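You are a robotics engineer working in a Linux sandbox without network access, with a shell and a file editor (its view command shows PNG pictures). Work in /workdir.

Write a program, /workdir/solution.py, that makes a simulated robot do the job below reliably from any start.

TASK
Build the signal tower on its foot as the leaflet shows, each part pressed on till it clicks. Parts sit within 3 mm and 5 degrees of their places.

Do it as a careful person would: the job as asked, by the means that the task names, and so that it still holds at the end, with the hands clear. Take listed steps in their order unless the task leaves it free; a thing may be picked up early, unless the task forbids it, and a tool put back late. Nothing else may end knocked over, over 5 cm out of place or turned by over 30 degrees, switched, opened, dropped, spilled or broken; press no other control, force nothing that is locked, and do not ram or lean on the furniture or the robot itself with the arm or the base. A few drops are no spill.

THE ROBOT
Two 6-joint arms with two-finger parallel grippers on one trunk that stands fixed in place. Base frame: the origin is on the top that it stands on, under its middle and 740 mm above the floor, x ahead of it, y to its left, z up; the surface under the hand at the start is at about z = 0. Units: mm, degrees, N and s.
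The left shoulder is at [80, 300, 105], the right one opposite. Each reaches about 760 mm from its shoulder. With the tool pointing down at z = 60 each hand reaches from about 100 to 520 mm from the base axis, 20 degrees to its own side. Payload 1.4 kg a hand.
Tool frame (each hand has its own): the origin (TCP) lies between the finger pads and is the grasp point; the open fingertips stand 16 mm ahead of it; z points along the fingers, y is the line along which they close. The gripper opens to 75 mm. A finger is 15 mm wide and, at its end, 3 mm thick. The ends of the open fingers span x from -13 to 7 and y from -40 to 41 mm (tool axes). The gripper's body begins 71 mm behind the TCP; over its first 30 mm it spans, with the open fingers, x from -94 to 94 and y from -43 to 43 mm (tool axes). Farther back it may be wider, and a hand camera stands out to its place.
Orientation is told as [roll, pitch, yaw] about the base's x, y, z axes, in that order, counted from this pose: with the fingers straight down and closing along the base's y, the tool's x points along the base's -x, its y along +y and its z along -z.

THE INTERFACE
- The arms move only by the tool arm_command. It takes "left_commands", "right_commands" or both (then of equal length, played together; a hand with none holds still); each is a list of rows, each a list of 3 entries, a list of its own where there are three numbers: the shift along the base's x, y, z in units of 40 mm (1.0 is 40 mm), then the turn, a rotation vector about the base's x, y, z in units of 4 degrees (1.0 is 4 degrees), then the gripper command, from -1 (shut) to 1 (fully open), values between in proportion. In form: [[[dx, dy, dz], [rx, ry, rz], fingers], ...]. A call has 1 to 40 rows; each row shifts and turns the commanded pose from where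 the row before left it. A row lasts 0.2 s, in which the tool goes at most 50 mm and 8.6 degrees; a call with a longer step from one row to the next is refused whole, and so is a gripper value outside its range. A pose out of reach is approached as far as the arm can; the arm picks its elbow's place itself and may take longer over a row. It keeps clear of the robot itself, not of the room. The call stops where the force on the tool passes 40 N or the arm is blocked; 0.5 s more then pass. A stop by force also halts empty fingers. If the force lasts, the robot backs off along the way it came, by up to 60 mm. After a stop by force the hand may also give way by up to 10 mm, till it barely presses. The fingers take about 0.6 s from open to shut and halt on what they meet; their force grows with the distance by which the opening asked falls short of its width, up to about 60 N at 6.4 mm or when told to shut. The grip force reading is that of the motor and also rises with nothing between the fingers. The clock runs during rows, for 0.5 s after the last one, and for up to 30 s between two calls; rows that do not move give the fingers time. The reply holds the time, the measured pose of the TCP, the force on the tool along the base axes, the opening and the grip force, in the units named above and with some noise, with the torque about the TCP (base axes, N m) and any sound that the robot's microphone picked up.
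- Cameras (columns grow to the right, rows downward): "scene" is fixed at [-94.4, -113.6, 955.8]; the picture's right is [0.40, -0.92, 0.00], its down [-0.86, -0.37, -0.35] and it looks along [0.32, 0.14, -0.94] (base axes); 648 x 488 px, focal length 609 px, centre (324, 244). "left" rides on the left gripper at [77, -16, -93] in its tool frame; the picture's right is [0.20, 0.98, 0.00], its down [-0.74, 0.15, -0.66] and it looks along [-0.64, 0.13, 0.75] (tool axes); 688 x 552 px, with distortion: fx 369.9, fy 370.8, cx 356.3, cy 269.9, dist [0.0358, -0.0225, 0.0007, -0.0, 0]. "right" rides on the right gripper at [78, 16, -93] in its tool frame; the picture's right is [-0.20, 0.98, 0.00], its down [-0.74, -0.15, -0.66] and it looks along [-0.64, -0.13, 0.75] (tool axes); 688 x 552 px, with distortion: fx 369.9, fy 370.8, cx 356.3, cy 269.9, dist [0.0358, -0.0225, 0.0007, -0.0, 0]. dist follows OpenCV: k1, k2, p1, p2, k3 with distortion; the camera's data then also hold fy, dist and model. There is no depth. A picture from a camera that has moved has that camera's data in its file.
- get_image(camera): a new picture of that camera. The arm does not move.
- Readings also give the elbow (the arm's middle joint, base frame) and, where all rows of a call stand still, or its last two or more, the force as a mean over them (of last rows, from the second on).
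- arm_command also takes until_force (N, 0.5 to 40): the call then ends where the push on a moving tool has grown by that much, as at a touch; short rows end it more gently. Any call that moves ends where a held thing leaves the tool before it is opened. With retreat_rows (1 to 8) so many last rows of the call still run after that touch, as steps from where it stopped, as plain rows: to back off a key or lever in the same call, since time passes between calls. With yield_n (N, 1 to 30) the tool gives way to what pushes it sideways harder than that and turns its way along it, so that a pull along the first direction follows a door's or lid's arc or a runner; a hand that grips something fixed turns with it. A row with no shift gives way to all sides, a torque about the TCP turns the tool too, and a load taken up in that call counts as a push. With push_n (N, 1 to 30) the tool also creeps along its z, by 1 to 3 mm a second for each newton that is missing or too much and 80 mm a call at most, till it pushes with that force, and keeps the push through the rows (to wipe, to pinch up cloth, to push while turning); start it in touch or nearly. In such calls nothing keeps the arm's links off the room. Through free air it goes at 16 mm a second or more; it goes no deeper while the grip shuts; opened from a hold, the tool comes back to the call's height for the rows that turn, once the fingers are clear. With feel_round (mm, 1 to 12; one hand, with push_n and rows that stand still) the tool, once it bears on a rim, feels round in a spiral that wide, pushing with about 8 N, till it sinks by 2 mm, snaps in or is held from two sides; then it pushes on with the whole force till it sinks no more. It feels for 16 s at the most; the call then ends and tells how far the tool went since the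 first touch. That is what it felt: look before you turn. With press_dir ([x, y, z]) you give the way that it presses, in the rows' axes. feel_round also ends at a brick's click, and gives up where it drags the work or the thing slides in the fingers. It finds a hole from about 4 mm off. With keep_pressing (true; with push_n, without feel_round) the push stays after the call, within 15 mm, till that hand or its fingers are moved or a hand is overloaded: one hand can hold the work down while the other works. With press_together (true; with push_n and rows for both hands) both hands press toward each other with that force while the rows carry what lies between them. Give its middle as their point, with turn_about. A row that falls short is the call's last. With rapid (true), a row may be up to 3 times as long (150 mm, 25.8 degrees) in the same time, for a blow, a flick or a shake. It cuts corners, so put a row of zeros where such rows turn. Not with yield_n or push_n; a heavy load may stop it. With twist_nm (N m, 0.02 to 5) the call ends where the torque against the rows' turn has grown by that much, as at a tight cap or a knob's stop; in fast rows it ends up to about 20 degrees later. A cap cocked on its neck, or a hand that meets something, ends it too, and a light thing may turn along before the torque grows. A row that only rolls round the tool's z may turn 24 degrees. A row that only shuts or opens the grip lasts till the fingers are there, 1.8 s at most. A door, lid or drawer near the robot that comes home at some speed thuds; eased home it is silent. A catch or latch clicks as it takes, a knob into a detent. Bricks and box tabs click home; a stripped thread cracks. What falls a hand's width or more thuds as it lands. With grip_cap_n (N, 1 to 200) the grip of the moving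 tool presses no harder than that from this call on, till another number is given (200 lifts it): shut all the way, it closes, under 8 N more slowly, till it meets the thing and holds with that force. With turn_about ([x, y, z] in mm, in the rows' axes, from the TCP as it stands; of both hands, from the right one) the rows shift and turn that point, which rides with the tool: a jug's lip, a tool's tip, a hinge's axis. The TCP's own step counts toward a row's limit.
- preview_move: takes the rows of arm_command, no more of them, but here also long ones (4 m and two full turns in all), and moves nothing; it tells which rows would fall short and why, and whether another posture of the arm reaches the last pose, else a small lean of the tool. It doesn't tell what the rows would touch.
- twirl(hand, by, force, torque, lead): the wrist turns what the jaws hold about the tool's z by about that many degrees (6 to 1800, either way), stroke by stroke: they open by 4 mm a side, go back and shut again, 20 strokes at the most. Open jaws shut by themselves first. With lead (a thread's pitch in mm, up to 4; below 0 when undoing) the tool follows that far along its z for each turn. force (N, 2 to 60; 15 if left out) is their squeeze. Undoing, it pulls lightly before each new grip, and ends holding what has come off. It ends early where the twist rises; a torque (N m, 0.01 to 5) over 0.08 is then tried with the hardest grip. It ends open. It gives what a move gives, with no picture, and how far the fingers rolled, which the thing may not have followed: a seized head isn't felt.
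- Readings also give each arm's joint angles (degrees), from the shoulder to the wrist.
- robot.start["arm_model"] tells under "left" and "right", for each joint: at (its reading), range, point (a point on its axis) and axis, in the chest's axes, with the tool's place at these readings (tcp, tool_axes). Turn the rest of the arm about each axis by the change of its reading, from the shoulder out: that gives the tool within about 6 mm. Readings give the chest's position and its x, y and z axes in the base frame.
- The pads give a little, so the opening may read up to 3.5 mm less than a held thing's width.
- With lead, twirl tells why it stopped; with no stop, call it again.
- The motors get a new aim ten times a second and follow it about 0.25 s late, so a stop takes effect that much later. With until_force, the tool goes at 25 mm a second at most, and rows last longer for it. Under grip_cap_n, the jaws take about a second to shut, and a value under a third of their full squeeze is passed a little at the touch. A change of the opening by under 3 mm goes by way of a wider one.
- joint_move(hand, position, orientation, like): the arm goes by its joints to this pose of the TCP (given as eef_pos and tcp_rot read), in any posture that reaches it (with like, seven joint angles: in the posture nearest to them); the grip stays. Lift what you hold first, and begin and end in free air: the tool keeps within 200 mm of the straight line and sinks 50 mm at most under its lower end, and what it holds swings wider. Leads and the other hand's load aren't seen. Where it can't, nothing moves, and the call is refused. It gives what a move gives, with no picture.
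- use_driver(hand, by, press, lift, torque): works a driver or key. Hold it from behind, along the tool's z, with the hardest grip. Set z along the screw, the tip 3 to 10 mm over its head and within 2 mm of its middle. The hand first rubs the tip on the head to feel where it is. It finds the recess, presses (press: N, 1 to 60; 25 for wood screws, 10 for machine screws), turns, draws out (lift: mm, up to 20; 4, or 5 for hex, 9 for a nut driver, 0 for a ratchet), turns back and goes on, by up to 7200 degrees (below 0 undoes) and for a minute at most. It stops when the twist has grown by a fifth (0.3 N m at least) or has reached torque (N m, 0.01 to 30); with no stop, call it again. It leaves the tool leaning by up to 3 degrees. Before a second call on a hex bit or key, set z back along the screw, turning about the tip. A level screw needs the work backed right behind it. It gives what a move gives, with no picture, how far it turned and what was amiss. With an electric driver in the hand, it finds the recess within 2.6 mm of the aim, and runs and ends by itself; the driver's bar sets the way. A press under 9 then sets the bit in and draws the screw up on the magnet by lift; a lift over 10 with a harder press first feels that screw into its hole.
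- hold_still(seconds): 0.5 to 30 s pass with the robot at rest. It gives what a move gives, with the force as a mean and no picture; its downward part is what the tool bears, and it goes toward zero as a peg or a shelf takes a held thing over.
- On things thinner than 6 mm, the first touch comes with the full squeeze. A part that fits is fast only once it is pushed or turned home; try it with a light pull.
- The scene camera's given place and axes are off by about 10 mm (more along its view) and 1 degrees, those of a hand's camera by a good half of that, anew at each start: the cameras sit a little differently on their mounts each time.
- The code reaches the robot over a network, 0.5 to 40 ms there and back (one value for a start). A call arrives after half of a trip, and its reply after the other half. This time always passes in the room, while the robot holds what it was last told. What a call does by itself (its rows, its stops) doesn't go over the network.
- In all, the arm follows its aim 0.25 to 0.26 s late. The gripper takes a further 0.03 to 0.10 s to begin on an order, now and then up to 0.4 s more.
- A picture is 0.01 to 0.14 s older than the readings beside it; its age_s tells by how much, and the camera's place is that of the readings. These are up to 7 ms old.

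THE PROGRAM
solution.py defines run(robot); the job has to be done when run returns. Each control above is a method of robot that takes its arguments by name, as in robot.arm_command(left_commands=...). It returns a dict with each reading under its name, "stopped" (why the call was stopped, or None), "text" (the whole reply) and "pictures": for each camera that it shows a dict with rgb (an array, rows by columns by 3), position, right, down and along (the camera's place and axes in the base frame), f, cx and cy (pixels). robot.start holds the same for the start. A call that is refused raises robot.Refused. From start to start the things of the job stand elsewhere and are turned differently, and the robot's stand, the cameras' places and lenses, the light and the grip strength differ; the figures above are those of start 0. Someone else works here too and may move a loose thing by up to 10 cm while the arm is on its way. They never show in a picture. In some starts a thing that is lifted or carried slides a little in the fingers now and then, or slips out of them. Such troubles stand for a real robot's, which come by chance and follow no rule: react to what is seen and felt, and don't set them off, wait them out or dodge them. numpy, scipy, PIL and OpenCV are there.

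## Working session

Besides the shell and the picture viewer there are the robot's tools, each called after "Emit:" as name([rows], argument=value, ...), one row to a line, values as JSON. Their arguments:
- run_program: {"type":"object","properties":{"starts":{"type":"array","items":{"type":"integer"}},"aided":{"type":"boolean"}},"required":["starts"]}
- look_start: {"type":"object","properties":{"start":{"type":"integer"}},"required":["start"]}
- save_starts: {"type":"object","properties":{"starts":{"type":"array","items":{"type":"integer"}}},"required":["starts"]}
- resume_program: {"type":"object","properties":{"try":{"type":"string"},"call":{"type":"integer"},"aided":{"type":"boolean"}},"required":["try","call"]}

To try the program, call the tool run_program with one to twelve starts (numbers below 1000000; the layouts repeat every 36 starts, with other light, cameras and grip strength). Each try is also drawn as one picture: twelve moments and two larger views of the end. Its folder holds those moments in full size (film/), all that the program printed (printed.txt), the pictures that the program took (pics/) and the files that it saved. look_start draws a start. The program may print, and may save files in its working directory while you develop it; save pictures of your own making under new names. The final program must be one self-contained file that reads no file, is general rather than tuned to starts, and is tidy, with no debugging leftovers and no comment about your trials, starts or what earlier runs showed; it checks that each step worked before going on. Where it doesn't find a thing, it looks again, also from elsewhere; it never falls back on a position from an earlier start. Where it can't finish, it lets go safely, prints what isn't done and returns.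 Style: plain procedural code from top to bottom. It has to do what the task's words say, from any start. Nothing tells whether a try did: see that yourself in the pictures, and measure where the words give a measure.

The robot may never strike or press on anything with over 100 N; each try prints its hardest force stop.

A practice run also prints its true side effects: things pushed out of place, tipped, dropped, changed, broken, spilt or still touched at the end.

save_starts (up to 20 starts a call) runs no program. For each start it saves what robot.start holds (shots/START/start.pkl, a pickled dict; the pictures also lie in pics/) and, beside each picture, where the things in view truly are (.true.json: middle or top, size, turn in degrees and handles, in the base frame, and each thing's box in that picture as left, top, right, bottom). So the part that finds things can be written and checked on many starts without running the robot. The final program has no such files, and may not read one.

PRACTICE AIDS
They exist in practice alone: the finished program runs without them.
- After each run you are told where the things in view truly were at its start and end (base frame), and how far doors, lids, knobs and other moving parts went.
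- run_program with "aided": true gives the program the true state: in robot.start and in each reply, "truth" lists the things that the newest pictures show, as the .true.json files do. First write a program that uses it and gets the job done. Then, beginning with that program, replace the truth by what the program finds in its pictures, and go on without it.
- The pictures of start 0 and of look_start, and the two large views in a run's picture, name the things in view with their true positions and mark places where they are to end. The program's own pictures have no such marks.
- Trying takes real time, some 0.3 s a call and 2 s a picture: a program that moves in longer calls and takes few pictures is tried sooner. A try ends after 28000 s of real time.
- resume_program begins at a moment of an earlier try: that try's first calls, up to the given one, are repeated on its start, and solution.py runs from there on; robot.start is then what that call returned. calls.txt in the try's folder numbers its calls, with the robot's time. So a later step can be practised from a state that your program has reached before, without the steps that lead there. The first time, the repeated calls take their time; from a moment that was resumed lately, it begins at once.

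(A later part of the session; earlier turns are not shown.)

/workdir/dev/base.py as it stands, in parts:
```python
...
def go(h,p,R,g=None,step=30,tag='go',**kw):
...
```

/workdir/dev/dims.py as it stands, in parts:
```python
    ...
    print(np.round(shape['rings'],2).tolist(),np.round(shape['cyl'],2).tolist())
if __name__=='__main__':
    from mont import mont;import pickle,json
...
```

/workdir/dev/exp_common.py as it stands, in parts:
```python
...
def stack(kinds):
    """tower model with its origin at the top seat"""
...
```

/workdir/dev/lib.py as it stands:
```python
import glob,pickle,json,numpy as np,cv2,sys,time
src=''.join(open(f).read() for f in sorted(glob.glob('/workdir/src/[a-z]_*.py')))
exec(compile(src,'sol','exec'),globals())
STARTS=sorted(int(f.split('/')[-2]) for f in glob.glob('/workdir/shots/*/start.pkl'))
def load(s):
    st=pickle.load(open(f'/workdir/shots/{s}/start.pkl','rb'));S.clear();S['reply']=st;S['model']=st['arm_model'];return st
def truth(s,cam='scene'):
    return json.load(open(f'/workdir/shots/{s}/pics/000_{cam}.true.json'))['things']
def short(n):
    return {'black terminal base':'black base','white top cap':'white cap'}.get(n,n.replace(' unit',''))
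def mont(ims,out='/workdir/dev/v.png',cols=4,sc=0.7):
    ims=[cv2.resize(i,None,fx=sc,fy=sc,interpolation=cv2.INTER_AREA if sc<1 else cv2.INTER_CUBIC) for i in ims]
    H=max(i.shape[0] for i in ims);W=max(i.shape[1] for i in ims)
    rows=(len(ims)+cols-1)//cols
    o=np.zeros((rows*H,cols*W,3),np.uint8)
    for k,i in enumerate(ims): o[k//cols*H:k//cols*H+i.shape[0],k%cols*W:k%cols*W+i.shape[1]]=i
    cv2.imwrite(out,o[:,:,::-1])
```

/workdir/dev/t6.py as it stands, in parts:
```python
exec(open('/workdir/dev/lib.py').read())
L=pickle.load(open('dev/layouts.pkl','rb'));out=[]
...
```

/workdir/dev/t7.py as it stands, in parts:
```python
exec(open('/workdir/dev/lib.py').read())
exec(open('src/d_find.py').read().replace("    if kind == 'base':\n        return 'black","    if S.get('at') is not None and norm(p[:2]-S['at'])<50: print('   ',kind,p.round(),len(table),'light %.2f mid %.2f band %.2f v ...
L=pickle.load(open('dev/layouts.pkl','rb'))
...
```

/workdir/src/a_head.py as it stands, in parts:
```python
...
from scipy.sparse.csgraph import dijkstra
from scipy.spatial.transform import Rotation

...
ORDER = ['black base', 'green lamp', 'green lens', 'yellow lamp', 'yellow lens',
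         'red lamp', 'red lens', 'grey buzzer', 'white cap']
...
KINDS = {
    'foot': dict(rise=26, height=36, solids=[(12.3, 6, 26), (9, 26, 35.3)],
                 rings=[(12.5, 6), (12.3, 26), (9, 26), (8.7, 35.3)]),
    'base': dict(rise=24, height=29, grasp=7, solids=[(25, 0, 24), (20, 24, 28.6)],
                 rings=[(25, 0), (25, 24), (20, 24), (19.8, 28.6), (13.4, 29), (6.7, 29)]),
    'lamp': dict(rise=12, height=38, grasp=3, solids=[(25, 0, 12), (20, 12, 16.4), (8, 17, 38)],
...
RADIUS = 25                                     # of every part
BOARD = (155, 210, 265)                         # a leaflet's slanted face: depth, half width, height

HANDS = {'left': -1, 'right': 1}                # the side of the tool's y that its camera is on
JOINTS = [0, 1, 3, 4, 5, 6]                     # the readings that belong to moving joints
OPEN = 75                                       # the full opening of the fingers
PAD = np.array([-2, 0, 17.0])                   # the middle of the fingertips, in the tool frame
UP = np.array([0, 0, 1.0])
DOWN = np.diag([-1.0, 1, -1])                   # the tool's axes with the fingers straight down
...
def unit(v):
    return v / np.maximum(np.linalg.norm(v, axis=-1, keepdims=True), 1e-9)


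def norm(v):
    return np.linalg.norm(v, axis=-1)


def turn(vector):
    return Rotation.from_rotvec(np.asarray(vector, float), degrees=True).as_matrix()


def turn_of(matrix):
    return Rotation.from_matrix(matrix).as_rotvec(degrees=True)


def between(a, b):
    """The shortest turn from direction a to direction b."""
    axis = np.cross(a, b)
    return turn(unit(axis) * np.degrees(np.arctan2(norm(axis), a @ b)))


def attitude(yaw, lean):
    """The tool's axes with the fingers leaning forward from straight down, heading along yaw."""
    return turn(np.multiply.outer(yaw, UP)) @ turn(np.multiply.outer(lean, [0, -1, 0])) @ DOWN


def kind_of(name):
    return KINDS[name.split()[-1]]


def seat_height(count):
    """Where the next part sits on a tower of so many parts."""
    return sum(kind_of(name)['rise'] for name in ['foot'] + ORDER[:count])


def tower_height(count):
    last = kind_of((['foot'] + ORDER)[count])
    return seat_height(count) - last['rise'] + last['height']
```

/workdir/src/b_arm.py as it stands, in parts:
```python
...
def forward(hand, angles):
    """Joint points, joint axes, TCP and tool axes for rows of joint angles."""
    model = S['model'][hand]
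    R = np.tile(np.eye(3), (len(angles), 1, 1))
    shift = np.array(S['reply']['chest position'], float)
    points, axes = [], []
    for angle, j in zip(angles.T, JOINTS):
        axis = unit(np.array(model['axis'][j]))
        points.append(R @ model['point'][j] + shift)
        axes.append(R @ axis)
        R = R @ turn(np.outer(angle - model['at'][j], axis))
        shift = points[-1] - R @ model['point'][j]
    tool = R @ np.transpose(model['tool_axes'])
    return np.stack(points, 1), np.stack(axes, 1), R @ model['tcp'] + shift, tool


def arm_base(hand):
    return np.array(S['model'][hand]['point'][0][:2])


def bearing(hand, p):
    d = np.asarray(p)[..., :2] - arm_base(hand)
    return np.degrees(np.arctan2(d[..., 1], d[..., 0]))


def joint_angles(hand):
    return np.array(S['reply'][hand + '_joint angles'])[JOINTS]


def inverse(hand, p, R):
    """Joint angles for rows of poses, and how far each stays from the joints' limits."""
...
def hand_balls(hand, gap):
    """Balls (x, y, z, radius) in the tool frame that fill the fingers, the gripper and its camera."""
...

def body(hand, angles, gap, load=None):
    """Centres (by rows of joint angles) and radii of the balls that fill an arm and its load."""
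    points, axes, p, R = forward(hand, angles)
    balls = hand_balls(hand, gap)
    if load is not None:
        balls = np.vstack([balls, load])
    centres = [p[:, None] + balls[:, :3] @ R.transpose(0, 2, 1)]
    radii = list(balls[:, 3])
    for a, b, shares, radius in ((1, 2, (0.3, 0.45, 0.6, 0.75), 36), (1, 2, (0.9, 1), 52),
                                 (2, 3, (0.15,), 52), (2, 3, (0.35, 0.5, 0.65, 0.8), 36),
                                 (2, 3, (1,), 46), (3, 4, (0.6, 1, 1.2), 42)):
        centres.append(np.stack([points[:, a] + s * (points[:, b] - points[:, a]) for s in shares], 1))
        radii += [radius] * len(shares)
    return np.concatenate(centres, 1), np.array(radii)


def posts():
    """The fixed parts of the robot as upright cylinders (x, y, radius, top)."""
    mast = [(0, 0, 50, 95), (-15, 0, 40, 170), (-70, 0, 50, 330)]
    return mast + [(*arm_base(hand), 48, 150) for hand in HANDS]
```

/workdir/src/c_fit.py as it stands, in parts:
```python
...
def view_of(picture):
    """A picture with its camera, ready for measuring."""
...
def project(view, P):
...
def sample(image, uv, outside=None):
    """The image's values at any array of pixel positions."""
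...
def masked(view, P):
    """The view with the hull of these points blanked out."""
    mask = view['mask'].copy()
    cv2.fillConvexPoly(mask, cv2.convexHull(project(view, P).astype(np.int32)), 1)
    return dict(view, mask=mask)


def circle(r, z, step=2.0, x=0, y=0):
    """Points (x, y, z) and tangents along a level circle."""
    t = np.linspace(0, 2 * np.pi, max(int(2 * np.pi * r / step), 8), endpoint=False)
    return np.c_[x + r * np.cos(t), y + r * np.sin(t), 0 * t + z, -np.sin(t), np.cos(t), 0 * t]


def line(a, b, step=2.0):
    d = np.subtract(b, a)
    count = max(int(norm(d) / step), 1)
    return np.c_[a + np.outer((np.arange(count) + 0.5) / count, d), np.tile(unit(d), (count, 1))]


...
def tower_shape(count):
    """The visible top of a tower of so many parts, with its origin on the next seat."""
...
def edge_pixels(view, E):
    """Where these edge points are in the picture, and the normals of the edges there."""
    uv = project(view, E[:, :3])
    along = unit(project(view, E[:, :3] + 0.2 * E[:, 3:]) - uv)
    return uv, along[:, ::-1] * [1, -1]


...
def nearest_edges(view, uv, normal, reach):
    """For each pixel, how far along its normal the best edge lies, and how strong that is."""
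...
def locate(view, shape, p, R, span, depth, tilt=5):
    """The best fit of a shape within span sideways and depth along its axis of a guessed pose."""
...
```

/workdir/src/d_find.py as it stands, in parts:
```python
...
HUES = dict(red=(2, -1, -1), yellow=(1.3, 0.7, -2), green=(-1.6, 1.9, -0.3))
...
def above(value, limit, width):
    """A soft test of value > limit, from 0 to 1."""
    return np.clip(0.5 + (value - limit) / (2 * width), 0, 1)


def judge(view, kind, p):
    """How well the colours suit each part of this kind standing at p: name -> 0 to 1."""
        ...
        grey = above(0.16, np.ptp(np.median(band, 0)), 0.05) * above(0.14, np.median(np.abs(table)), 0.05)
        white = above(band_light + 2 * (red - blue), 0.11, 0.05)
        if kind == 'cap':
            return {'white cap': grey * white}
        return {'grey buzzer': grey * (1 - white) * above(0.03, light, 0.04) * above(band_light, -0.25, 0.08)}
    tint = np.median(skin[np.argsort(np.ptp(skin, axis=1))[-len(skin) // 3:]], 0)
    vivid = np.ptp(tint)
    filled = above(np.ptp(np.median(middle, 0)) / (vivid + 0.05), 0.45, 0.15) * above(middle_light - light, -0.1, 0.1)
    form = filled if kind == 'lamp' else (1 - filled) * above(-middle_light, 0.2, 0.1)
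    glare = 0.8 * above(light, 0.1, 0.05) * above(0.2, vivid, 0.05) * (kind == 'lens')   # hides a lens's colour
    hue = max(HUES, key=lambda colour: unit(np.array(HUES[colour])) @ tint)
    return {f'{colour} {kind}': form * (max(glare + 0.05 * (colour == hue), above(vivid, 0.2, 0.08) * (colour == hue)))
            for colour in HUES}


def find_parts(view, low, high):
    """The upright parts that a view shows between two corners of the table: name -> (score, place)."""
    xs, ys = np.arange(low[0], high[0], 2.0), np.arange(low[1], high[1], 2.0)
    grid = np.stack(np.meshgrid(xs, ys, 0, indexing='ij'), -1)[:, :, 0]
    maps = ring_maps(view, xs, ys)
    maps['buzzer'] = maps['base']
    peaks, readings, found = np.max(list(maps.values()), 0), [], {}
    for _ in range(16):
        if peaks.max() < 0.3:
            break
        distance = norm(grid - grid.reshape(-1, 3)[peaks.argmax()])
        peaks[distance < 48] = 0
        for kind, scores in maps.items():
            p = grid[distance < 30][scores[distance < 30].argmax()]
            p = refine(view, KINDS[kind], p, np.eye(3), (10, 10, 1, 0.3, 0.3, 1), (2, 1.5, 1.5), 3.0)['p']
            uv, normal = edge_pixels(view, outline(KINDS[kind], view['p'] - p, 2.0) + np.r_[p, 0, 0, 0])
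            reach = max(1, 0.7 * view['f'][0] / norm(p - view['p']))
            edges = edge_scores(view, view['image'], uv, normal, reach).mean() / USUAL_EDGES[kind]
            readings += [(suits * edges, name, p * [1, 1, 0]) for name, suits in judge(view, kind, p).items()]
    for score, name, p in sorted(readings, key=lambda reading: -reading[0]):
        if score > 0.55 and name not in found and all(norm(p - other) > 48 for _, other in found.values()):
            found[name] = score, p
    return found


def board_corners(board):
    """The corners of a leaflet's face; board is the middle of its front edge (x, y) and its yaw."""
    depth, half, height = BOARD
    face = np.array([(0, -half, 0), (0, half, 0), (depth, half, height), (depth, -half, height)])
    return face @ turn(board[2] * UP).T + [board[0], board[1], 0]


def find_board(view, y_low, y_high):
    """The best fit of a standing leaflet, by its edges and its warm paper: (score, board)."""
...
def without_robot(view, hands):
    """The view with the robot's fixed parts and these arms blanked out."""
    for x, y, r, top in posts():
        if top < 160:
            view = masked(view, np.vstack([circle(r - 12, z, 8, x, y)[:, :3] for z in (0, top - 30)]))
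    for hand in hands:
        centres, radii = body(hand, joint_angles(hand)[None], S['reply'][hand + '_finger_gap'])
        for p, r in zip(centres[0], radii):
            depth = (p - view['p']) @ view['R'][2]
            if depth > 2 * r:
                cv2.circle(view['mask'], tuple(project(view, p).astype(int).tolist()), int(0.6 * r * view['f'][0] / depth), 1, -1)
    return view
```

View /workdir/dev/v.png

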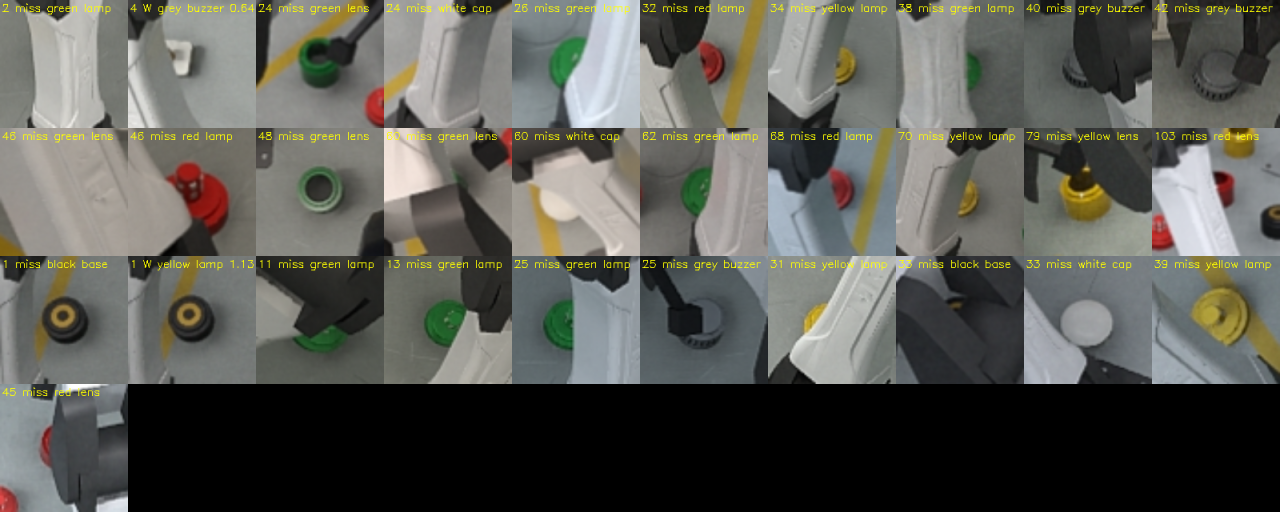

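```bash
cd /workdir; python3 - <<'E'
s=open('src/d_find.py').read()
a=s.index("    form = filled if kind");b=s.index("def find_parts(")
s=s[:a]+'''    hue = max(HUES, key=lambda colour: unit(np.array(HUES[colour])) @ tint)
    if kind == 'lamp':
        return {hue + ' lamp': filled * above(np.ptp(np.median(skin, 0)), 0.2, 0.08)}
    hollow = (1 - filled) * above(-middle_light, 0.2, 0.1)
    glare = 0.8 * above(light, 0, 0.1) * above(0.2, vivid, 0.05)        # hides the colour of a lens
    return {colour + ' lens': hollow * max(glare, (colour == hue) * above(vivid, 0.12, 0.08)) for colour in HUES}


'''+s[b:]
open('src/d_find.py','w').write(s)

s=open('src/b_arm.py').read()
s=s.replace("""    R = np.tile(np.eye(3), (len(angles), 1, 1))
    shift = np.array(S['reply']['chest position'], float)
""","""    sag, bend = S['error'][hand]
    R = np.tile(np.eye(3), (len(angles), 1, 1))
    shift = np.array(S['reply']['chest position']) + sag * UP
""").replace("np.transpose(model['tool_axes'])","np.transpose(model['tool_axes']) @ bend")
a=s.index("def body(")
s=s[:a]+'''def body(hand, angles, gap, load=None):
    """Centres (by rows of joint angles) and radii of the balls that fill an arm, from its shoulder out."""
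    points, _, p, R = forward(hand, angles)
    balls = hand_balls(hand, gap) if load is None else np.vstack([hand_balls(hand, gap), load])
    links = [points[:, a] + share * (points[:, a + 1] - points[:, a]) for a, share, _ in ARM_BALLS]
    centres = np.concatenate([np.stack(links, 1), p[:, None] + balls[:, :3] @ R.transpose(0, 2, 1)], 1)
    return centres, np.r_[[radius for _, _, radius in ARM_BALLS], balls[:, 3]]


def to_post(P, x, y, radius, top):
    """The distance of points from an upright cylinder."""
    side, over = np.hypot(P[..., 0] - x, P[..., 1] - y) - radius, P[..., 2] - top
    return np.where((side > 0) & (over > 0), np.hypot(side, over), np.maximum(side, over))


def to_board(P, board):
    """The distance of points from a leaflet and what is behind it."""
    depth, half, height = BOARD
    Q = (P - [board[0], board[1], 0]) @ turn(board[2] * UP)
    return np.max([Q @ unit(np.array([-height, 0, depth])), np.abs(Q[..., 1]) - half, Q[..., 2] - height], 0)


def clearance(hand, angles, gap, count, other, parts=None, load=None):
    """For rows of joint angles, the least room round the arm, with a tower of count parts standing.

    other holds the other arm's joint angles. Without a list of the parts on the table,
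    the whole table counts as covered by low things.
    """
    centres, radii = body(hand, angles, gap, load)
    x, y, _ = S['foot'][hand]
    tall = [to_post(centres, *post) for post in MAST + [(x, y, RADIUS, tower_height(count))]]
    tall += [to_board(centres, board) for board in S['boards']]
    tall += [centres[..., 1] - S['right limit'], S['boards'][0][0] + BOARD[0] - centres[..., 0]]
    gaps = [np.min(tall, 0) - 8]
    if parts is None:
        gaps.append(centres[..., 2] - LOW_THINGS)
    else:
        gaps += [to_post(centres, *p[:2], RADIUS, 38) for p in parts] + [centres[..., 2] + 20 * (radii < 14)]
    room = (np.min(gaps, 0) - radii).min(1)
    tool, tool_radii = centres[:, len(ARM_BALLS):], radii[len(ARM_BALLS):]
    own = [to_post(tool, *arm_base(side), 45, 150) for side in HANDS]
    own += [norm(tool - centres[:, k, None]) - 30 for k in range(4)]
    room = np.minimum(room, (np.min(own, 0) - tool_radii).min(1))
    theirs, their_radii = body(other_hand(hand), other[None], OPEN)
    apart = cdist(centres.reshape(-1, 3), theirs[0]) - their_radii
    return np.minimum(room, (apart.min(1).reshape(len(angles), -1) - radii).min(1) - 10)


def stances(hand, place, heights, leans, count, parts):
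    """For each lean that can put the fingertips at these heights over a place: (comfort, heading)."""
    swing, lean = (a.ravel() for a in np.meshgrid(np.arange(-105, 106, 15.0), leans))
    yaw = bearing(hand, place) + swing
    R = attitude(yaw, lean)
    room, slack = np.full((2, len(R)), 25.0)
    for height in heights:
        angles, limit = inverse(hand, place + height * UP - R @ PAD, R)
        slack = np.minimum(slack, limit)
        if slack.max() <= S['slack']:
            return {}
        room = np.minimum(room, clearance(hand, angles, OPEN, count, S['park'][other_hand(hand)], parts))
    comfort = room + slack / 2 - np.abs(swing) / 10 - np.abs(lean - 20) / 4
    usable = [k for k in np.argsort(comfort) if room[k] > 3 and slack[k] > S['slack']]
    return {lean[k]: (comfort[k], yaw[k]) for k in usable}


def route(hand, goal, lean, load):
    """Joint angles, in short steps, that lead an arm to a goal clear of everything; or None."""
    other, gap = joint_angles(other_hand(hand)), S['reply'][hand + '_finger_gap']

    def room(angles):
        return clearance(hand, angles, gap, S['built'], other, load=load)

    def steps(a, b):
        return np.linspace(a, b, 2 + int(norm((b - a) * REACH_OF_JOINTS) / 15))

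    yaw, far, high = (a.ravel() for a in np.meshgrid(np.arange(-75, 121, 15.0) * HANDS[hand],
                                                     (200, 260, 330, 410), (85, 150, 215, 275)))
    R = attitude(yaw, np.maximum(lean, high / 9 - 5))
    tips = np.c_[arm_base(hand) + far[:, None] * (turn(np.outer(yaw, UP))[:, :2, 0]), high]
    waypoints, slack = inverse(hand, tips - R @ PAD, R)
    ends = np.array([joint_angles(hand), goal])
    room_at_ends = room(ends)
    for margin in (22, 12, 4):
        nodes = np.vstack([ends, waypoints[(slack > 4) & (room(waypoints) > margin)]])
        cost = cdist(nodes * REACH_OF_JOINTS, nodes * REACH_OF_JOINTS) + 40
        for _ in range(400):
            length, previous = dijkstra(cost, indices=1, return_predecessors=True)
            if np.isinf(length[0]):
                break
            path, node = [ends[:1]], 0
            while node != 1:
                leg = steps(nodes[node], nodes[previous[node]])
                from_ends = cdist(leg * REACH_OF_JOINTS, ends * REACH_OF_JOINTS)
                if (room(leg) < np.minimum(margin, (room_at_ends - 2 + 0.1 * from_ends).min(1))).any():
                    cost[node, previous[node]] = cost[previous[node], node] = np.inf
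                    break
                path, node = path + [leg[1:]], previous[node]
            else:
                return np.vstack(path)
    return None


'''
s=s.replace("""def arm_base(hand):""","""def other_hand(hand):
    return 'left' if hand == 'right' else 'right'


def arm_base(hand):""")
open('src/b_arm.py','w').write(s)

s=open('src/a_head.py').read()
s=s.replace("from scipy.spatial.transform","from scipy.spatial.distance import cdist\nfrom scipy.spatial.transform")
s=s.replace("""
HANDS = {""","""LOW_THINGS = 42                                 # nothing that lies on the table is higher

# The robot: its mast as cylinders (x, y, radius, top), an arm as balls (joint, share of the way
# to the next joint, radius), and about how far a degree of each joint moves the hand.
MAST = [(0, 0, 48, 95), (-15, 0, 38, 170), (-70, 0, 50, 330)]
ARM_BALLS = [(1, 0.3, 36), (1, 0.45, 36), (1, 0.6, 36), (1, 0.75, 36), (1, 0.9, 52), (1, 1, 52), (2, 0.15, 52),
             (2, 0.35, 36), (2, 0.5, 36), (2, 0.65, 36), (2, 0.8, 36), (2, 1, 46), (3, 0.6, 42), (3, 1.2, 42)]
REACH_OF_JOINTS = np.array([6, 6, 5, 4, 3, 1.5])
HANDS = {""")
s=s.replace("""UP = np.array([0, 0, 1.0])""","""TIP = np.array([3, 0, 17.0])                    # their edge that is lowest when they lean
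UP = np.array([0, 0, 1.0])""")
open('src/a_head.py','w').write(s)
s=open('src/d_find.py').read()
s=s.replace("""    for x, y, r, top in posts():
        if top < 160:
            view = masked(view, np.vstack([circle(r - 12, z, 8, x, y)[:, :3] for z in (0, top - 30)]))
""","""    for x, y in [(0, 0)] + [arm_base(hand) for hand in HANDS]:
        view = masked(view, np.vstack([circle(36, z, 8, x, y)[:, :3] for z in (0, 90)]))
""")
open('src/d_find.py','w').write(s)
E
cat > src/e_move.py <<'E'
# ---------------------------------------------------------------- moving

def reading(hand):
    """The TCP and the tool's axes as the motors tell them."""
    R = Rotation.from_euler('xyz', S['reply'][hand + '_tcp_rot'], degrees=True).as_matrix() @ DOWN
    return np.array(S['reply'][hand + '_eef_pos']), R


def pose(hand):
    """The TCP and the tool's axes, set right by what the hand's camera saw last."""
    (p, R), (sag, bend) = reading(hand), S['error'][hand]
    return p + sag * UP, R @ bend


def send(hand, shifts, turns):
    """Plays rows of shifts and turns, and counts the joints that click home or let go."""
    fingers = 2 * S['grip'][hand] / OPEN - 1
    rows = [[(shift / 40).tolist(), (spin / 4).tolist(), fingers] for shift, spin in zip(shifts, turns)]
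    for first in range(0, len(rows), 40):
        S['reply'] = S['robot'].arm_command(**{hand + '_commands': rows[first:first + 40]})
        heard = ' '.join(re.findall(r'heard:(.*)', S['reply']['text']))
        S['clicks'] += heard.count('snap') - heard.count('pop')
        if S['held'] and S['held']['hand'] == hand and S['reply'][hand + '_finger_gap'] < 40:
            lost, S['held'] = S['held']['name'], None
            raise RuntimeError(f'the {lost} slipped out of the fingers')
        if S['reply']['stopped']:
            raise RuntimeError(S['reply']['stopped'])


def nudge(hand, shift, spin=(0, 0, 0), pace=15):
    """Moves the commanded pose in a straight line, by at most pace a row."""
    count = 1 + int(max(norm(shift) / pace, norm(spin) / 4))
    send(hand, [np.divide(shift, count)] * count, [np.divide(spin, count)] * count)


def reach(hand, p, R, within=1.5, pace=15):
    """Goes straight to a pose, and makes up for what the soft joints fall short."""
    for _ in range(3):
        p_now, R_now = pose(hand)
        nudge(hand, p - p_now, turn_of(R @ R_now.T), pace)
        if norm(p - pose(hand)[0]) < within:
            break


def fingers(hand, gap):
    S['grip'][hand] = gap
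    send(hand, np.zeros((3, 3)), np.zeros((3, 3)))


def go_to_angles(hand, goal, lean):
    held = S['held'] if S['held'] and S['held']['hand'] == hand else None
    load = None
    if held:
        P = np.vstack([circle(15, z, 15)[:, :3] for z in (10, kind_of(held['name'])['height'] - 10)])
        load = np.c_[P @ held['R'].T + held['p'], np.full(len(P), 10)]
    path = route(hand, goal, lean, load)
    if path is None:
        raise RuntimeError(f'the {hand} arm has no clear way')
    _, _, p, R = forward(hand, path)
    effort = np.maximum(norm(np.diff(p, axis=0)) / 28, norm(turn_of(R[1:] @ R[:-1].transpose(0, 2, 1))) / 6)
    progress = np.r_[0, np.cumsum(effort + 1e-6)]
    times = np.linspace(0, progress[-1], 2 + int(progress[-1]))
    _, _, p, R = forward(hand, np.transpose([np.interp(times, progress, column) for column in path.T]))
    p[0], R[0] = pose(hand)
    send(hand, np.diff(p, axis=0), turn_of(R[1:] @ R[:-1].transpose(0, 2, 1)))


def park(hand):
    if norm((joint_angles(hand) - S['park'][hand]) * REACH_OF_JOINTS) > 30:
        go_to_angles(hand, S['park'][hand], 20)


def travel(hand, p, yaw, lean):
    """Takes the fingertips to a point above the low things, with the other arm out of the way."""
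    park(other_hand(hand))
    R = attitude(yaw, lean)
    angles, slack = inverse(hand, (p - R @ PAD)[None], R[None])
    if slack[0] < 0:
        raise RuntimeError(f'the {hand} hand does not reach {p.round()}')
    go_to_angles(hand, angles[0], lean)


E
cat > src/f_look.py <<'E'
# ---------------------------------------------------------------- looking

# Corners of a finger (x, y beyond its pad, z), and its edges that the hand's camera shows:
# (corner, corner, 1 on the camera's side or -1 on the other, number of points).
FINGER = np.array([[4.9, 17.3, -36.1], [4.5, 7.3, -11], [4.2, 2.6, 16.8], [3.3, 0.1, 16.9], [-7.8, 0.6, 18],
                   [-20.7, 0.7, 4], [-43.5, 2.2, -21.2], [-6.6, -0.1, 16.3], [-19, -0.1, 2], [-36.7, 1.1, -17.7]])
FINGER_EDGES = [(0, 1, 1, 14), (1, 2, 1, 12), (2, 3, 1, 3), (3, 7, 1, 4), (7, 8, 1, 10), (8, 9, 1, 10),
                (0, 1, -1, 14), (1, 2, -1, 12), (2, 3, -1, 3), (3, 4, -1, 5), (4, 5, -1, 10), (5, 6, -1, 8)]


def calibrate(hand, picture):
    """Finds where the hand's camera truly sits in the tool frame, from the outline of the open fingers."""
    view, (p, R) = view_of(picture), reading(hand)
    view.update(p=(view['p'] - p) @ R, R=view['R'] @ R)
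    E = []
    for a, b, side, count in FINGER_EDGES:
        side *= HANDS[hand]
        edge = line(FINGER[a], FINGER[b], norm(FINGER[b] - FINGER[a]) / (count + 0.1))
        edge[:, 1] += S['reply'][hand + '_finger_gap'] / 2
        E.append(edge * [1, side, 1, -side, -1, -side])
    E = np.vstack(E)

    def moved(x):
        return dict(view, p=view['p'] + x[:3], R=view['R'] @ turn(x[3:]).T)

    uv, normal = edge_pixels(view, E)
    shifts = np.array([(u, v) for u in range(-45, 46, 2) for v in range(-45, 46, 2)])
    outer, inner = (sample(view['image'].mean(2), uv + shifts[:, None] + s * normal) for s in (3, -3))
    shift = shifts[np.clip(outer - inner, -0.3, 0.3).mean(1).argmax()]
    x = np.r_[-shift @ view['R'][:2] * norm(view['p']) / view['f'][0], 0, 0, 0]
    stiffness = 1 / np.array([3.5, 3.5, 3.5, 0.5, 0.5, 0.5]) ** 2
    for span in (10, 8, 6, 4, 3, 2, 2, 1.5):
        uv, normal = edge_pixels(moved(x), E)
        offset, strength = nearest_edges(view, uv, normal, span)
        J = np.transpose([((project(moved(x + 0.01 * d), E[:, :3]) - uv) * normal).sum(1) * 100 for d in np.eye(6)])
        weight = np.clip(strength / 0.15, 0, 1) ** 2 / (1 + (offset / (0.4 * span)) ** 2)
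        x += np.linalg.solve(J.T @ (J * weight[:, None]) + np.diag(stiffness), J.T @ (weight * offset) - stiffness * x)
    S['mount'][hand] = moved(x)['p'], moved(x)['R']


def on_hand(view, hand):
    """The view with its camera where the hand now is."""
    (p, R), (place, axes) = pose(hand), S['mount'][hand]
    return dict(view, p=p + R @ place, R=axes @ R.T)


def look(hand):
    return on_hand(view_of(S['robot'].get_image(camera=hand)['pictures'][hand]), hand)


def level(hand, fit, height):
    """Sets the hand's pose right by a fitted thing that stands upright at a known height; gives its place."""
    (p, R), (sag, bend) = pose(hand), S['error'][hand]
    righting = between(fit['R'][:, 2], UP)
    place = p + righting @ (fit['p'] - p)
    S['error'][hand] = sag + height - place[2], bend @ R.T @ righting @ R
    return place * [1, 1, 0]


def note(found):
    """Takes sightings of parts on the table into the map."""
    done = ORDER[:S['built']] + ([S['held']['name']] if S['held'] else [])
    for name, (_, p) in found.items():
        if name not in done and norm(p - S['foot']['right']) > 55:
            S['parts'] = {other: q for other, q in S['parts'].items() if norm(q - p) > 35}
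            S['parts'][name] = p


def table_only(view, hands):
    """The view without the robot, the leaflets and the tower."""
    view = without_robot(view, hands)
    for board in S['boards']:
        view = masked(view, board_corners(board))
    x, y, _ = S['foot'][hands[0]]
    return masked(view, np.vstack([circle(RADIUS, z, 8, x, y)[:, :3] for z in (0, tower_height(S['built']))]))


def scene_view():
    view = view_of(S['robot'].get_image(camera='scene')['pictures']['scene'])
    return dict(view, p=view['p'] + S['scene shift'])


def scan_scene():
    """Adds to the map what the scene camera shows, except where a hand has seen better."""
    found = find_parts(table_only(scene_view(), list(HANDS)), *TABLE)
    note({name: (score, p) for name, (score, p) in found.items()
          if not any(name == wrong and norm(p - q) < 30 for wrong, q in S['not there'])})


def scan_below(hand, view):
    p = pose(hand)[0][:2]
    note(find_parts(table_only(view, [hand]), p - 230, p + 230))


def see_part(hand, name, span):
    """Measures a part on the table with the hand's camera; gives its place, or None."""
    view, kind = look(hand), name.split()[-1]
    fit = locate(view, KINDS[kind], S['parts'][name], np.eye(3), span, span / 2, 3)
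    if fit['share'] > 0.45 and judge(view, kind, fit['p']).get(name, 0) > 0.5:
        S['parts'][name] = level(hand, fit, 0)
        return S['parts'][name]
    S['not there'].append((name, S['parts'].pop(name)))
    scan_below(hand, view)
    return None


def see_held(hand, view, span=4):
    """Measures how the part sits in the fingers; gives the view without it."""
    held, (p, R) = S['held'], pose(hand)
    fit = locate(view, kind_of(held['name']), p + R @ held['p'], R @ held['R'], span, span / 2)
    if fit['share'] < 0.45 and span < 16:
        return see_held(hand, view, 16)
    if fit['share'] < 0.35:
        raise RuntimeError(f"the {held['name']} does not show between the fingers")
    held.update(p=(fit['p'] - p) @ R, R=R.T @ fit['R'])
    return without_part(view, held['name'], fit)


def without_part(view, name, fit):
    r, low, high = kind_of(name)['solids'][0]
    return masked(view, np.vstack([circle(r + 1, z)[:, :3] for z in (low - 1, high)]) @ fit['R'].T + fit['p'])


def see_tower(hand, view, count, span):
    """Measures the top of a tower of so many parts, and sets the hand's pose right by it."""
    seat = S['foot'][hand] + seat_height(count) * UP
    fit = locate(view, tower_shape(count), seat, np.eye(3), span, min(span / 2, 18), 3)
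    if fit['share'] < 0.45 and span < 50:
        return see_tower(hand, view, count, 2.5 * span)
    if fit['share'] < 0.35:
        raise RuntimeError('the top of the tower does not show')
    S['foot'][hand] = level(hand, fit, seat[2])
    return S['foot'][hand] + seat[2] * UP


E
cat > src/g_job.py <<'E'
# ---------------------------------------------------------------- planning

def others(*names):
    return [p for name, p in S['parts'].items() if name not in names]


def table_stances(hand, name, place, count, parts, leans=TABLE_LEANS):
    return stances(hand, place, (kind_of(name)['grasp'], HOVER), leans, count, parts)


def tower_stances(hand, count, leans=TOWER_LEANS):
    kind = kind_of(ORDER[count])
    heights = (seat_height(count) + kind['grasp'], tower_height(count) + kind['grasp'] + 25)
    return stances(hand, S['foot'][hand], heights, leans, count - 1 if count else 0, others(*ORDER[:count + 1]))


def direct_plan(name, place):
    """The best (comfort, hand, heading, lean) to take a part from a place onto the tower in its turn."""
    count, plans = ORDER.index(name), []
    for hand in HANDS:
        drops = tower_stances(hand, count)
        if drops:
            grasps = table_stances(hand, name, place, count, others(*ORDER[:count + 1]), list(drops))
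            plans += [(comfort + drops[lean][0], hand, yaw, lean) for lean, (comfort, yaw) in grasps.items()]
    return max(plans, default=None)


def free_spots(name):
    """Free places on the table in front of the robot, the roomiest and handiest first."""
    foot, spots = S['foot']['right'], []
    for p in (np.array([x, y, 0.0]) for x in range(100, 421, 20) for y in range(-300, 241, 20)):
        room = min([norm(p - q) for q in others(name)] + [norm(p - foot) - 45]
                   + [norm(p[:2] - q) - 70 for q in [(0, 0)] + [arm_base(hand) for hand in HANDS]]
                   + [to_board(p, board) + 20 for board in S['boards']])
        if room > 80:
            spots.append((min(room, 110) - norm(p - foot) / 10, p))
    return [p for _, p in sorted(spots, key=lambda spot: -spot[0])]


def interim_spot(hand, name, leans):
    """A place (with heading and lean) where this hand can put a part down for it to go onto the tower later."""
    for p in free_spots(name)[:120]:
        drops = table_stances(hand, name, p, S['built'], others(name), leans)
        if drops and direct_plan(name, p):
            lean = max(drops, key=lambda lean: drops[lean][0])
            return p, drops[lean][1], lean
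    return None


def relay_plan(name):
    """The best (comfort, hand, heading, lean) to move a part to a handier place."""
    grasps = [(comfort, hand, yaw, lean) for hand in HANDS for lean, (comfort, yaw)
              in table_stances(hand, name, S['parts'][name], S['built'], others(name)).items()]
    return next((plan for plan in sorted(grasps, reverse=True) if interim_spot(plan[1], name, [plan[3]])), None)


# ---------------------------------------------------------------- the steps of the job

def search(names):
    """Looks from more and more places till these parts are all on the map."""
    scan_scene()
    spots = [np.array([x, y, 0.0]) for x in (200, 340, 40) for y in (-160, 160, -330, 330, 0, -460, 460)]
    for spot in spots:
        if all(name in S['parts'] for name in names):
            return
        hand = 'left' if spot[1] > 0 else 'right'
        views = stances(hand, spot, (125,), (0, 10), S['built'], None)
        if views:
            lean = max(views, key=lambda lean: views[lean][0])
            fingers(hand, OPEN)
            travel(hand, spot + 125 * UP, views[lean][1], lean)
            scan_scene()
            scan_below(hand, look(hand))


def survey():
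    """Finds the leaflets, the foot and the parts, and ties the scene camera to the hands."""
    view = without_robot(scene_view(), HANDS)
    score, board = find_board(view, -320, 240)
    if score < 0.3:
        raise RuntimeError('the leaflet does not show')
    score, next_board = find_board(view, 520, 900)
    S['boards'] = [np.array(board), np.array(next_board if score > 0.4 else (board[0] - 50, 580, 0))]
    foot = locate(masked(view, board_corners(board)), tower_shape(0), np.array([250, 0, 26.0]), np.eye(3), 220, 0, 0.5)
    if foot['share'] < 0.45:
        raise RuntimeError('the foot does not show')
    place = foot['p'] * [1, 1, 0]
    S['foot'] = dict.fromkeys(HANDS, place)
    scan_scene()
    for hand in HANDS:
        park(hand)
    scan_scene()
    hand = 'left' if place[1] > 0 else 'right'
    travel(hand, place + 90 * UP, bearing(hand, place), 15)
    see_tower(hand, look(hand), 0, 70)
    S['scene shift'] = S['scene shift'] + S['foot'][hand] - place
    S['boards'] = [board + S['foot'][hand] - place for board in S['boards']]
    S['parts'] = {name: p + S['foot'][hand] - place for name, p in S['parts'].items()}
    S['foot'] = dict.fromkeys(HANDS, S['foot'][hand])
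    search(ORDER)


def pick(hand, name, yaw, lean):
    """Takes a part from the table."""
    kind, R, expected = kind_of(name), attitude(yaw, lean), S['parts'][name]
    fingers(hand, OPEN)
    travel(hand, expected + HOVER * UP, yaw, lean)
    for span, height in ((36, kind['height'] + 8), (10, kind['grasp']), (8, None)):
        place = see_part(hand, name, span)
        if place is None:
            raise RuntimeError(f'the {name} is not where it was')
        if height is not None:
            p = pose(hand)[0]
            goal = place + height * UP - R @ PAD
            if norm((goal - p)[:2]) > 5:
                reach(hand, np.r_[goal[:2], p[2]], R, 4)
            reach(hand, goal, R)
    p, R_now = pose(hand)
    if norm((place + kind['grasp'] * UP - R @ PAD - p)) > 1.8:
        reach(hand, place + kind['grasp'] * UP - R @ PAD, R)
        p, R_now = pose(hand)
    fingers(hand, 0)
    if not 44 < S['reply'][hand + '_finger_gap'] < 53:
        raise RuntimeError(f'the fingers did not close on the {name}')
    S['held'] = dict(hand=hand, name=name, lean=lean, p=(S['parts'].pop(name) - p) @ R_now, R=R_now.T)
    nudge(hand, HOVER * UP)
    see_held(hand, look(hand))


def bring_held(hand, target, within):
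    """Moves the held part, upright, to stand at target."""
    held, (_, R) = S['held'], pose(hand)
    R = between(R @ held['R'][:, 2], UP) @ R
    reach(hand, target - R @ held['p'], R, within, 8)


def let_go(hand):
    S['held'] = None
    fingers(hand, 64)


def put_down(hand, place, yaw):
    """Sets the held part down on a free place of the table."""
    name = S['held']['name']
    travel(hand, place + (HOVER + kind_of(name)['grasp']) * UP, yaw, S['held']['lean'])
    see_held(hand, look(hand))
    bring_held(hand, place + 12 * UP, 2)
    bring_held(hand, place + 1 * UP, 2)
    let_go(hand)
    S['parts'][name] = place
    nudge(hand, HOVER * UP)
    see_part(hand, name, 16)


def mount(hand, yaw):
    """Lines the held part up with the tower and lets it go onto the spigot."""
    count, name = S['built'], S['held']['name']
    top, spigot = tower_height(count) - seat_height(count), 5 if count else 10
    travel(hand, S['foot'][hand] + (tower_height(count) + kind_of(name)['grasp'] + 25) * UP, yaw, S['held']['lean'])
    seat = see_tower(hand, see_held(hand, look(hand)), count, 30)
    for height in [top + 8] + [spigot + 6] * (top > spigot) + [spigot + 1.5] * 6:
        bring_held(hand, seat + height * UP, 0.6 if height < spigot + 2 else 2)
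        seat = see_tower(hand, see_held(hand, look(hand)), count, 6)
        p, R = pose(hand)
        off, axis = p + R @ S['held']['p'] - seat, R @ S['held']['R'][:, 2]
        if height < spigot + 2 and norm(off[:2]) < 0.7 and norm(axis[:2]) < 0.025:
            break
    nudge(hand, (4 - off[2]) * UP, pace=2)
    let_go(hand)
    S['built'] += 1


def press(hand):
    """Presses on the tower's top with the fingertips till a joint clicks."""
    count, (p, R) = S['built'], pose(hand)
    top = tower_height(count) * UP
    reach(hand, S['foot'][hand] + top + 10 * UP - R @ TIP, R, 3, 8)
    fingers(hand, 33 if ORDER[count - 1].endswith('lens') else 0)
    see_tower(hand, look(hand), count, 6)
    R = pose(hand)[1]
    reach(hand, S['foot'][hand] + top + 2.5 * UP - R @ TIP, R, 1, 4)
    clicks, force = S['clicks'], S['reply'][hand + '_force'][2]
    for _ in range(12):
        nudge(hand, -1.2 * UP)
        if S['clicks'] != clicks or S['reply'][hand + '_force'][2] - force > 18:
            break
    nudge(hand, 28 * UP, pace=6)


def next_step():
    """Does the next thing that the job needs."""
    held = S['held']
    if held:
        hand, name, lean = held['hand'], held['name'], held['lean']
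        drops = tower_stances(hand, S['built'], [lean]) if name == ORDER[S['built']] else None
        if drops:
            mount(hand, drops[lean][1])
            press(hand)
        else:
            place, yaw, _ = interim_spot(hand, name, [lean])
            put_down(hand, place, yaw)
        return
    name = ORDER[S['built']]
    search([name])
    S['slack'] = 7
    for later in ORDER[S['built']:]:
        if later in S['parts'] and not direct_plan(later, S['parts'][later]):
            plan = relay_plan(later)
            if plan:
                name = later
                break
    else:
        plan = direct_plan(name, S['parts'][name])
    if plan is None:
        raise RuntimeError(f'no hand can get at the {name}')
    pick(plan[1], name, *plan[2:])
    S['slack'] = 2


def begin(robot):
    S.update({'robot': robot, 'reply': robot.start, 'model': robot.start['arm_model'], 'mount': {}, 'park': {},
              'error': dict.fromkeys(HANDS, (0, np.eye(3))), 'grip': dict.fromkeys(HANDS, OPEN),
              'parts': {}, 'not there': [], 'scene shift': np.zeros(3), 'right limit': -395,
              'built': 0, 'clicks': 0, 'held': None, 'slack': 7})
    for hand, yaw in (('left', 20), ('right', 0)):
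        R = attitude(yaw, 20)
        p = np.r_[arm_base(hand), 190] + turn(yaw * UP)[:, 0] * 210
        S['park'][hand] = inverse(hand, p[None], R[None])[0][0]


def run(robot):
    begin(robot)
    for hand in HANDS:
        calibrate(hand, robot.start['pictures'][hand])
    survey()
    failures = 0
    while S['built'] < len(ORDER) and failures < 3:
        try:
            next_step()
        except RuntimeError as trouble:
            print(trouble)
            failures += 1
    for hand in HANDS:
        park(hand)
E
python3 - <<'E'
s=open('/workdir/src/a_head.py').read()
s=s.replace("""
S = {} ""","""
HOVER = 68                                      # the fingertips' height before and after a grasp
TOWER_LEANS = (10, 20, 25, 30, 35)              # how the fingers may lean at the tower
TABLE_LEANS = (-15, 0) + TOWER_LEANS

S = {} """)
s=s.replace("LOW_THINGS = 42 ","TABLE = ((-110, -560), (540, 560))              # the corners of where things are looked for\nLOW_THINGS = 42 ")
open('/workdir/src/a_head.py','w').write(s)
s=open('/workdir/src/f_look.py').read()
s=s.replace("            S['parts'][name] = p\n","            S['parts'][name] = p\n            S['right limit'] = min(S['right limit'], p[1] - 150)\n")
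open('/workdir/src/f_look.py','w').write(s)
E
cat > dev/tplan.py <<'E'
exec(open('/workdir/dev/lib.py').read())
import types
L=pickle.load(open('/workdir/dev/layouts.pkl','rb'))
FOOT={0:(230,-30),1:(280,-30),2:(280,-130),3:(280,-80),4:(280,-130),5:(280,-30),6:(280,-80),7:(280,-30),8:(280,-130),9:(280,-130),10:(280,-130),11:(230,-130),12:(230,-80),13:(280,-30),14:(230,-30),15:(280,-30),16:(280,-30),17:(280,-30),18:(180,-30),19:(280,-30),20:(280,-30),21:(280,-30),22:(280,-130),23:(280,-130),24:(280,70),25:(280,-130),26:(280,-130),27:(280,-30),28:(280,-130),29:(280,-30),30:(280,-30),31:(280,-130),32:(280,-30),33:(230,-30),34:(230,120),35:(280,70)}
def setup(s):
    st=load(s);begin(types.SimpleNamespace(start=st))
    S['foot']=dict.fromkeys(HANDS,np.r_[FOOT[s],0.])
    B=sorted([np.array((k[1][0]-96,k[1][1],t['yaw']+90)) for k,t in L[s].items() if k[0]=='leaflet'],key=lambda a:a[1]);S['boards']=B
    note({short(k[0]):(1,np.r_[k[1],0]) for k in L[s] if short(k[0]) in ORDER})
if __name__=='__main__':
  for s in list(range(36))[int(sys.argv[1])::2]:
    setup(s);t=time.time();out=[]
    while S['built']<9:
        name=ORDER[S['built']]
        for later in ORDER[S['built']:]:
            if not direct_plan(later,S['parts'][later]):
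                plan=relay_plan(later)
                if plan:
                    p=interim_spot(plan[1],later,[plan[3]])[0];out.append(f"[{ORDER.index(later)}{plan[1][0]}{plan[3]:.0f} {S['parts'][later][:2].astype(int).tolist()}>{p[:2].astype(int).tolist()}]".replace(', ',','));S['parts'][later]=p;break
        else:
            plan=direct_plan(name,S['parts'][name])
            out.append(f"{plan[1][0]}{plan[3]:.0f}/{plan[0]:.0f}" if plan else f"NONE{S['parts'][name]}");S['parts'].pop(name);S['built']+=1
    print(s,' '.join(out),'%.0fs'%(time.time()-t),flush=True)
E
sed -i "s/S\['model'\]=st\['arm_model'\];/S['model']=st['arm_model'];S['error']=dict.fromkeys(HANDS,(0,np.eye(3)));/" dev/lib.py
export OMP_NUM_THREADS=1 OPENBLAS_NUM_THREADS=1; (python3 dev/tplan.py 0 > /tmp/a0 & python3 dev/tplan.py 1 > /tmp/a1; wait); sort -n /tmp/a0 /tmp/a1
```

```text
0 [1l-15 [34,-101]>[400,180]] l20/55 l20/59 l20/61 l30/39 r25/60 l35/18 r30/43 r25/49 r25/48 8s
1 l20/50 l25/55 l20/63 r20/54 r20/60 r30/41 l35/53 r35/48 r35/45 8s
2 r20/53 r20/53 r20/61 r20/49 r30/51 r20/46 r20/55 r35/40 r25/49 8s
3 l20/55 r10/52 r20/61 l20/44 l30/41 r20/46 r30/55 r20/49 r25/50 8s
4 l20/55 r20/57 r20/63 r20/54 r20/60 l30/45 l35/33 r25/49 r30/49 11s
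5 r20/52 l20/57 l20/60 r20/54 r20/57 l35/36 l30/45 r30/38 l35/50 9s
6 l20/55 r20/59 r20/63 l20/52 r20/57 r20/40 l35/54 r20/49 r25/50 13s
7 r20/51 l35/45 l35/42 l20/54 l30/52 l25/49 l30/48 r25/44 r35/50 9s
8 r20/50 r20/59 r20/63 r20/52 l30/57 r20/39 r20/52 r25/45 r25/48 9s
9 l20/53 l20/59 l25/58 l25/50 r20/60 r25/45 r20/55 l35/43 r25/49 13s
10 l20/55 l20/58 l25/58 r20/54 r10/41 r20/50 r20/39 r25/28 r25/49 7s
11 r20/54 r20/57 r20/63 l25/49 l30/53 r20/38 l35/54 r25/48 r30/43 12s
12 [1r-15 [137,-241]>[160,80]] l20/49 l20/59 l20/59 l20/53 r20/60 l30/28 r20/44 l25/42 l35/49 12s
13 r20/55 r20/55 l20/63 l20/54 l25/42 l25/49 r25/55 r30/49 r35/49 14s
14 [1r0 [155,-251]>[180,-180]] l20/52 l25/56 l10/43 l20/54 l25/58 r20/45 r20/46 r25/49 l30/47 26s
15 l20/55 r20/57 r20/61 r20/52 l30/33 l20/47 l30/55 r30/49 r35/37 18s
16 r25/37 r20/59 r20/63 l20/54 r20/36 l25/43 l30/53 l35/33 l35/50 14s
17 r20/42 r20/59 r20/61 l20/54 r20/60 l25/49 r30/55 l35/46 l35/47 16s
18 [7r-15 [162,-249]>[240,-300]] l20/52 l35/44 r20/47 l20/52 l20/54 l25/44 r20/51 r20/39 l35/34 9s
19 r20/55 r20/57 r20/61 r20/36 r25/58 r25/50 l35/43 r35/44 r35/50 12s
20 [7l20 [377,-41]>[280,180]] l20/55 r20/57 l20/63 l20/46 r25/57 r25/44 l30/49 r30/49 r35/47 14s
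21 r20/55 r10/48 r20/52 l20/53 r35/54 l25/49 r30/51 r30/49 r35/50 13s
22 l20/55 r10/47 l25/58 l25/47 r20/59 r20/39 r20/47 r25/49 l35/43 8s
23 l20/55 r10/42 r20/63 r20/52 r20/54 r20/47 r25/53 r25/49 r25/44 12s
24 l20/53 l20/59 l20/61 r35/36 l25/60 l20/50 r25/29 l25/49 l25/36 8s
25 r20/55 r20/54 r20/56 l35/32 r20/60 r20/50 r20/55 r25/49 l35/38 8s
26 l20/55 r20/36 r20/63 l30/37 r10/29 r20/46 l35/44 r25/49 r25/49 13s
27 r20/55 r20/59 l20/63 l20/54 r25/60 l25/49 r20/54 l35/47 r25/41 10s
28 l20/55 r20/59 r25/58 l25/50 l30/57 r35/29 r20/54 l35/43 r25/49 24s
29 r20/55 l20/59 r20/46 l20/52 r25/60 l25/47 r30/48 r25/46 l35/50 10s
30 l20/55 r20/59 l20/60 l20/54 r20/60 r25/50 r35/34 r25/49 r35/42 10s
31 l20/55 r20/59 l25/58 r20/43 r20/36 r25/49 r20/53 r25/49 r30/49 18s
32 l10/44 r20/59 r20/63 l20/54 r25/54 l20/45 r35/40 l35/44 l35/48 8s
33 l20/55 r25/39 r10/43 l20/51 l25/44 l30/41 l25/39 r30/32 r25/48 9s
34 l20/52 l20/49 l20/58 l10/35 r25/55 l20/49 l25/54 l25/44 l30/48 8s
35 r20/55 l20/57 l30/47 l20/33 l30/42 l20/50 l30/55 r35/34 l25/50 12s
```

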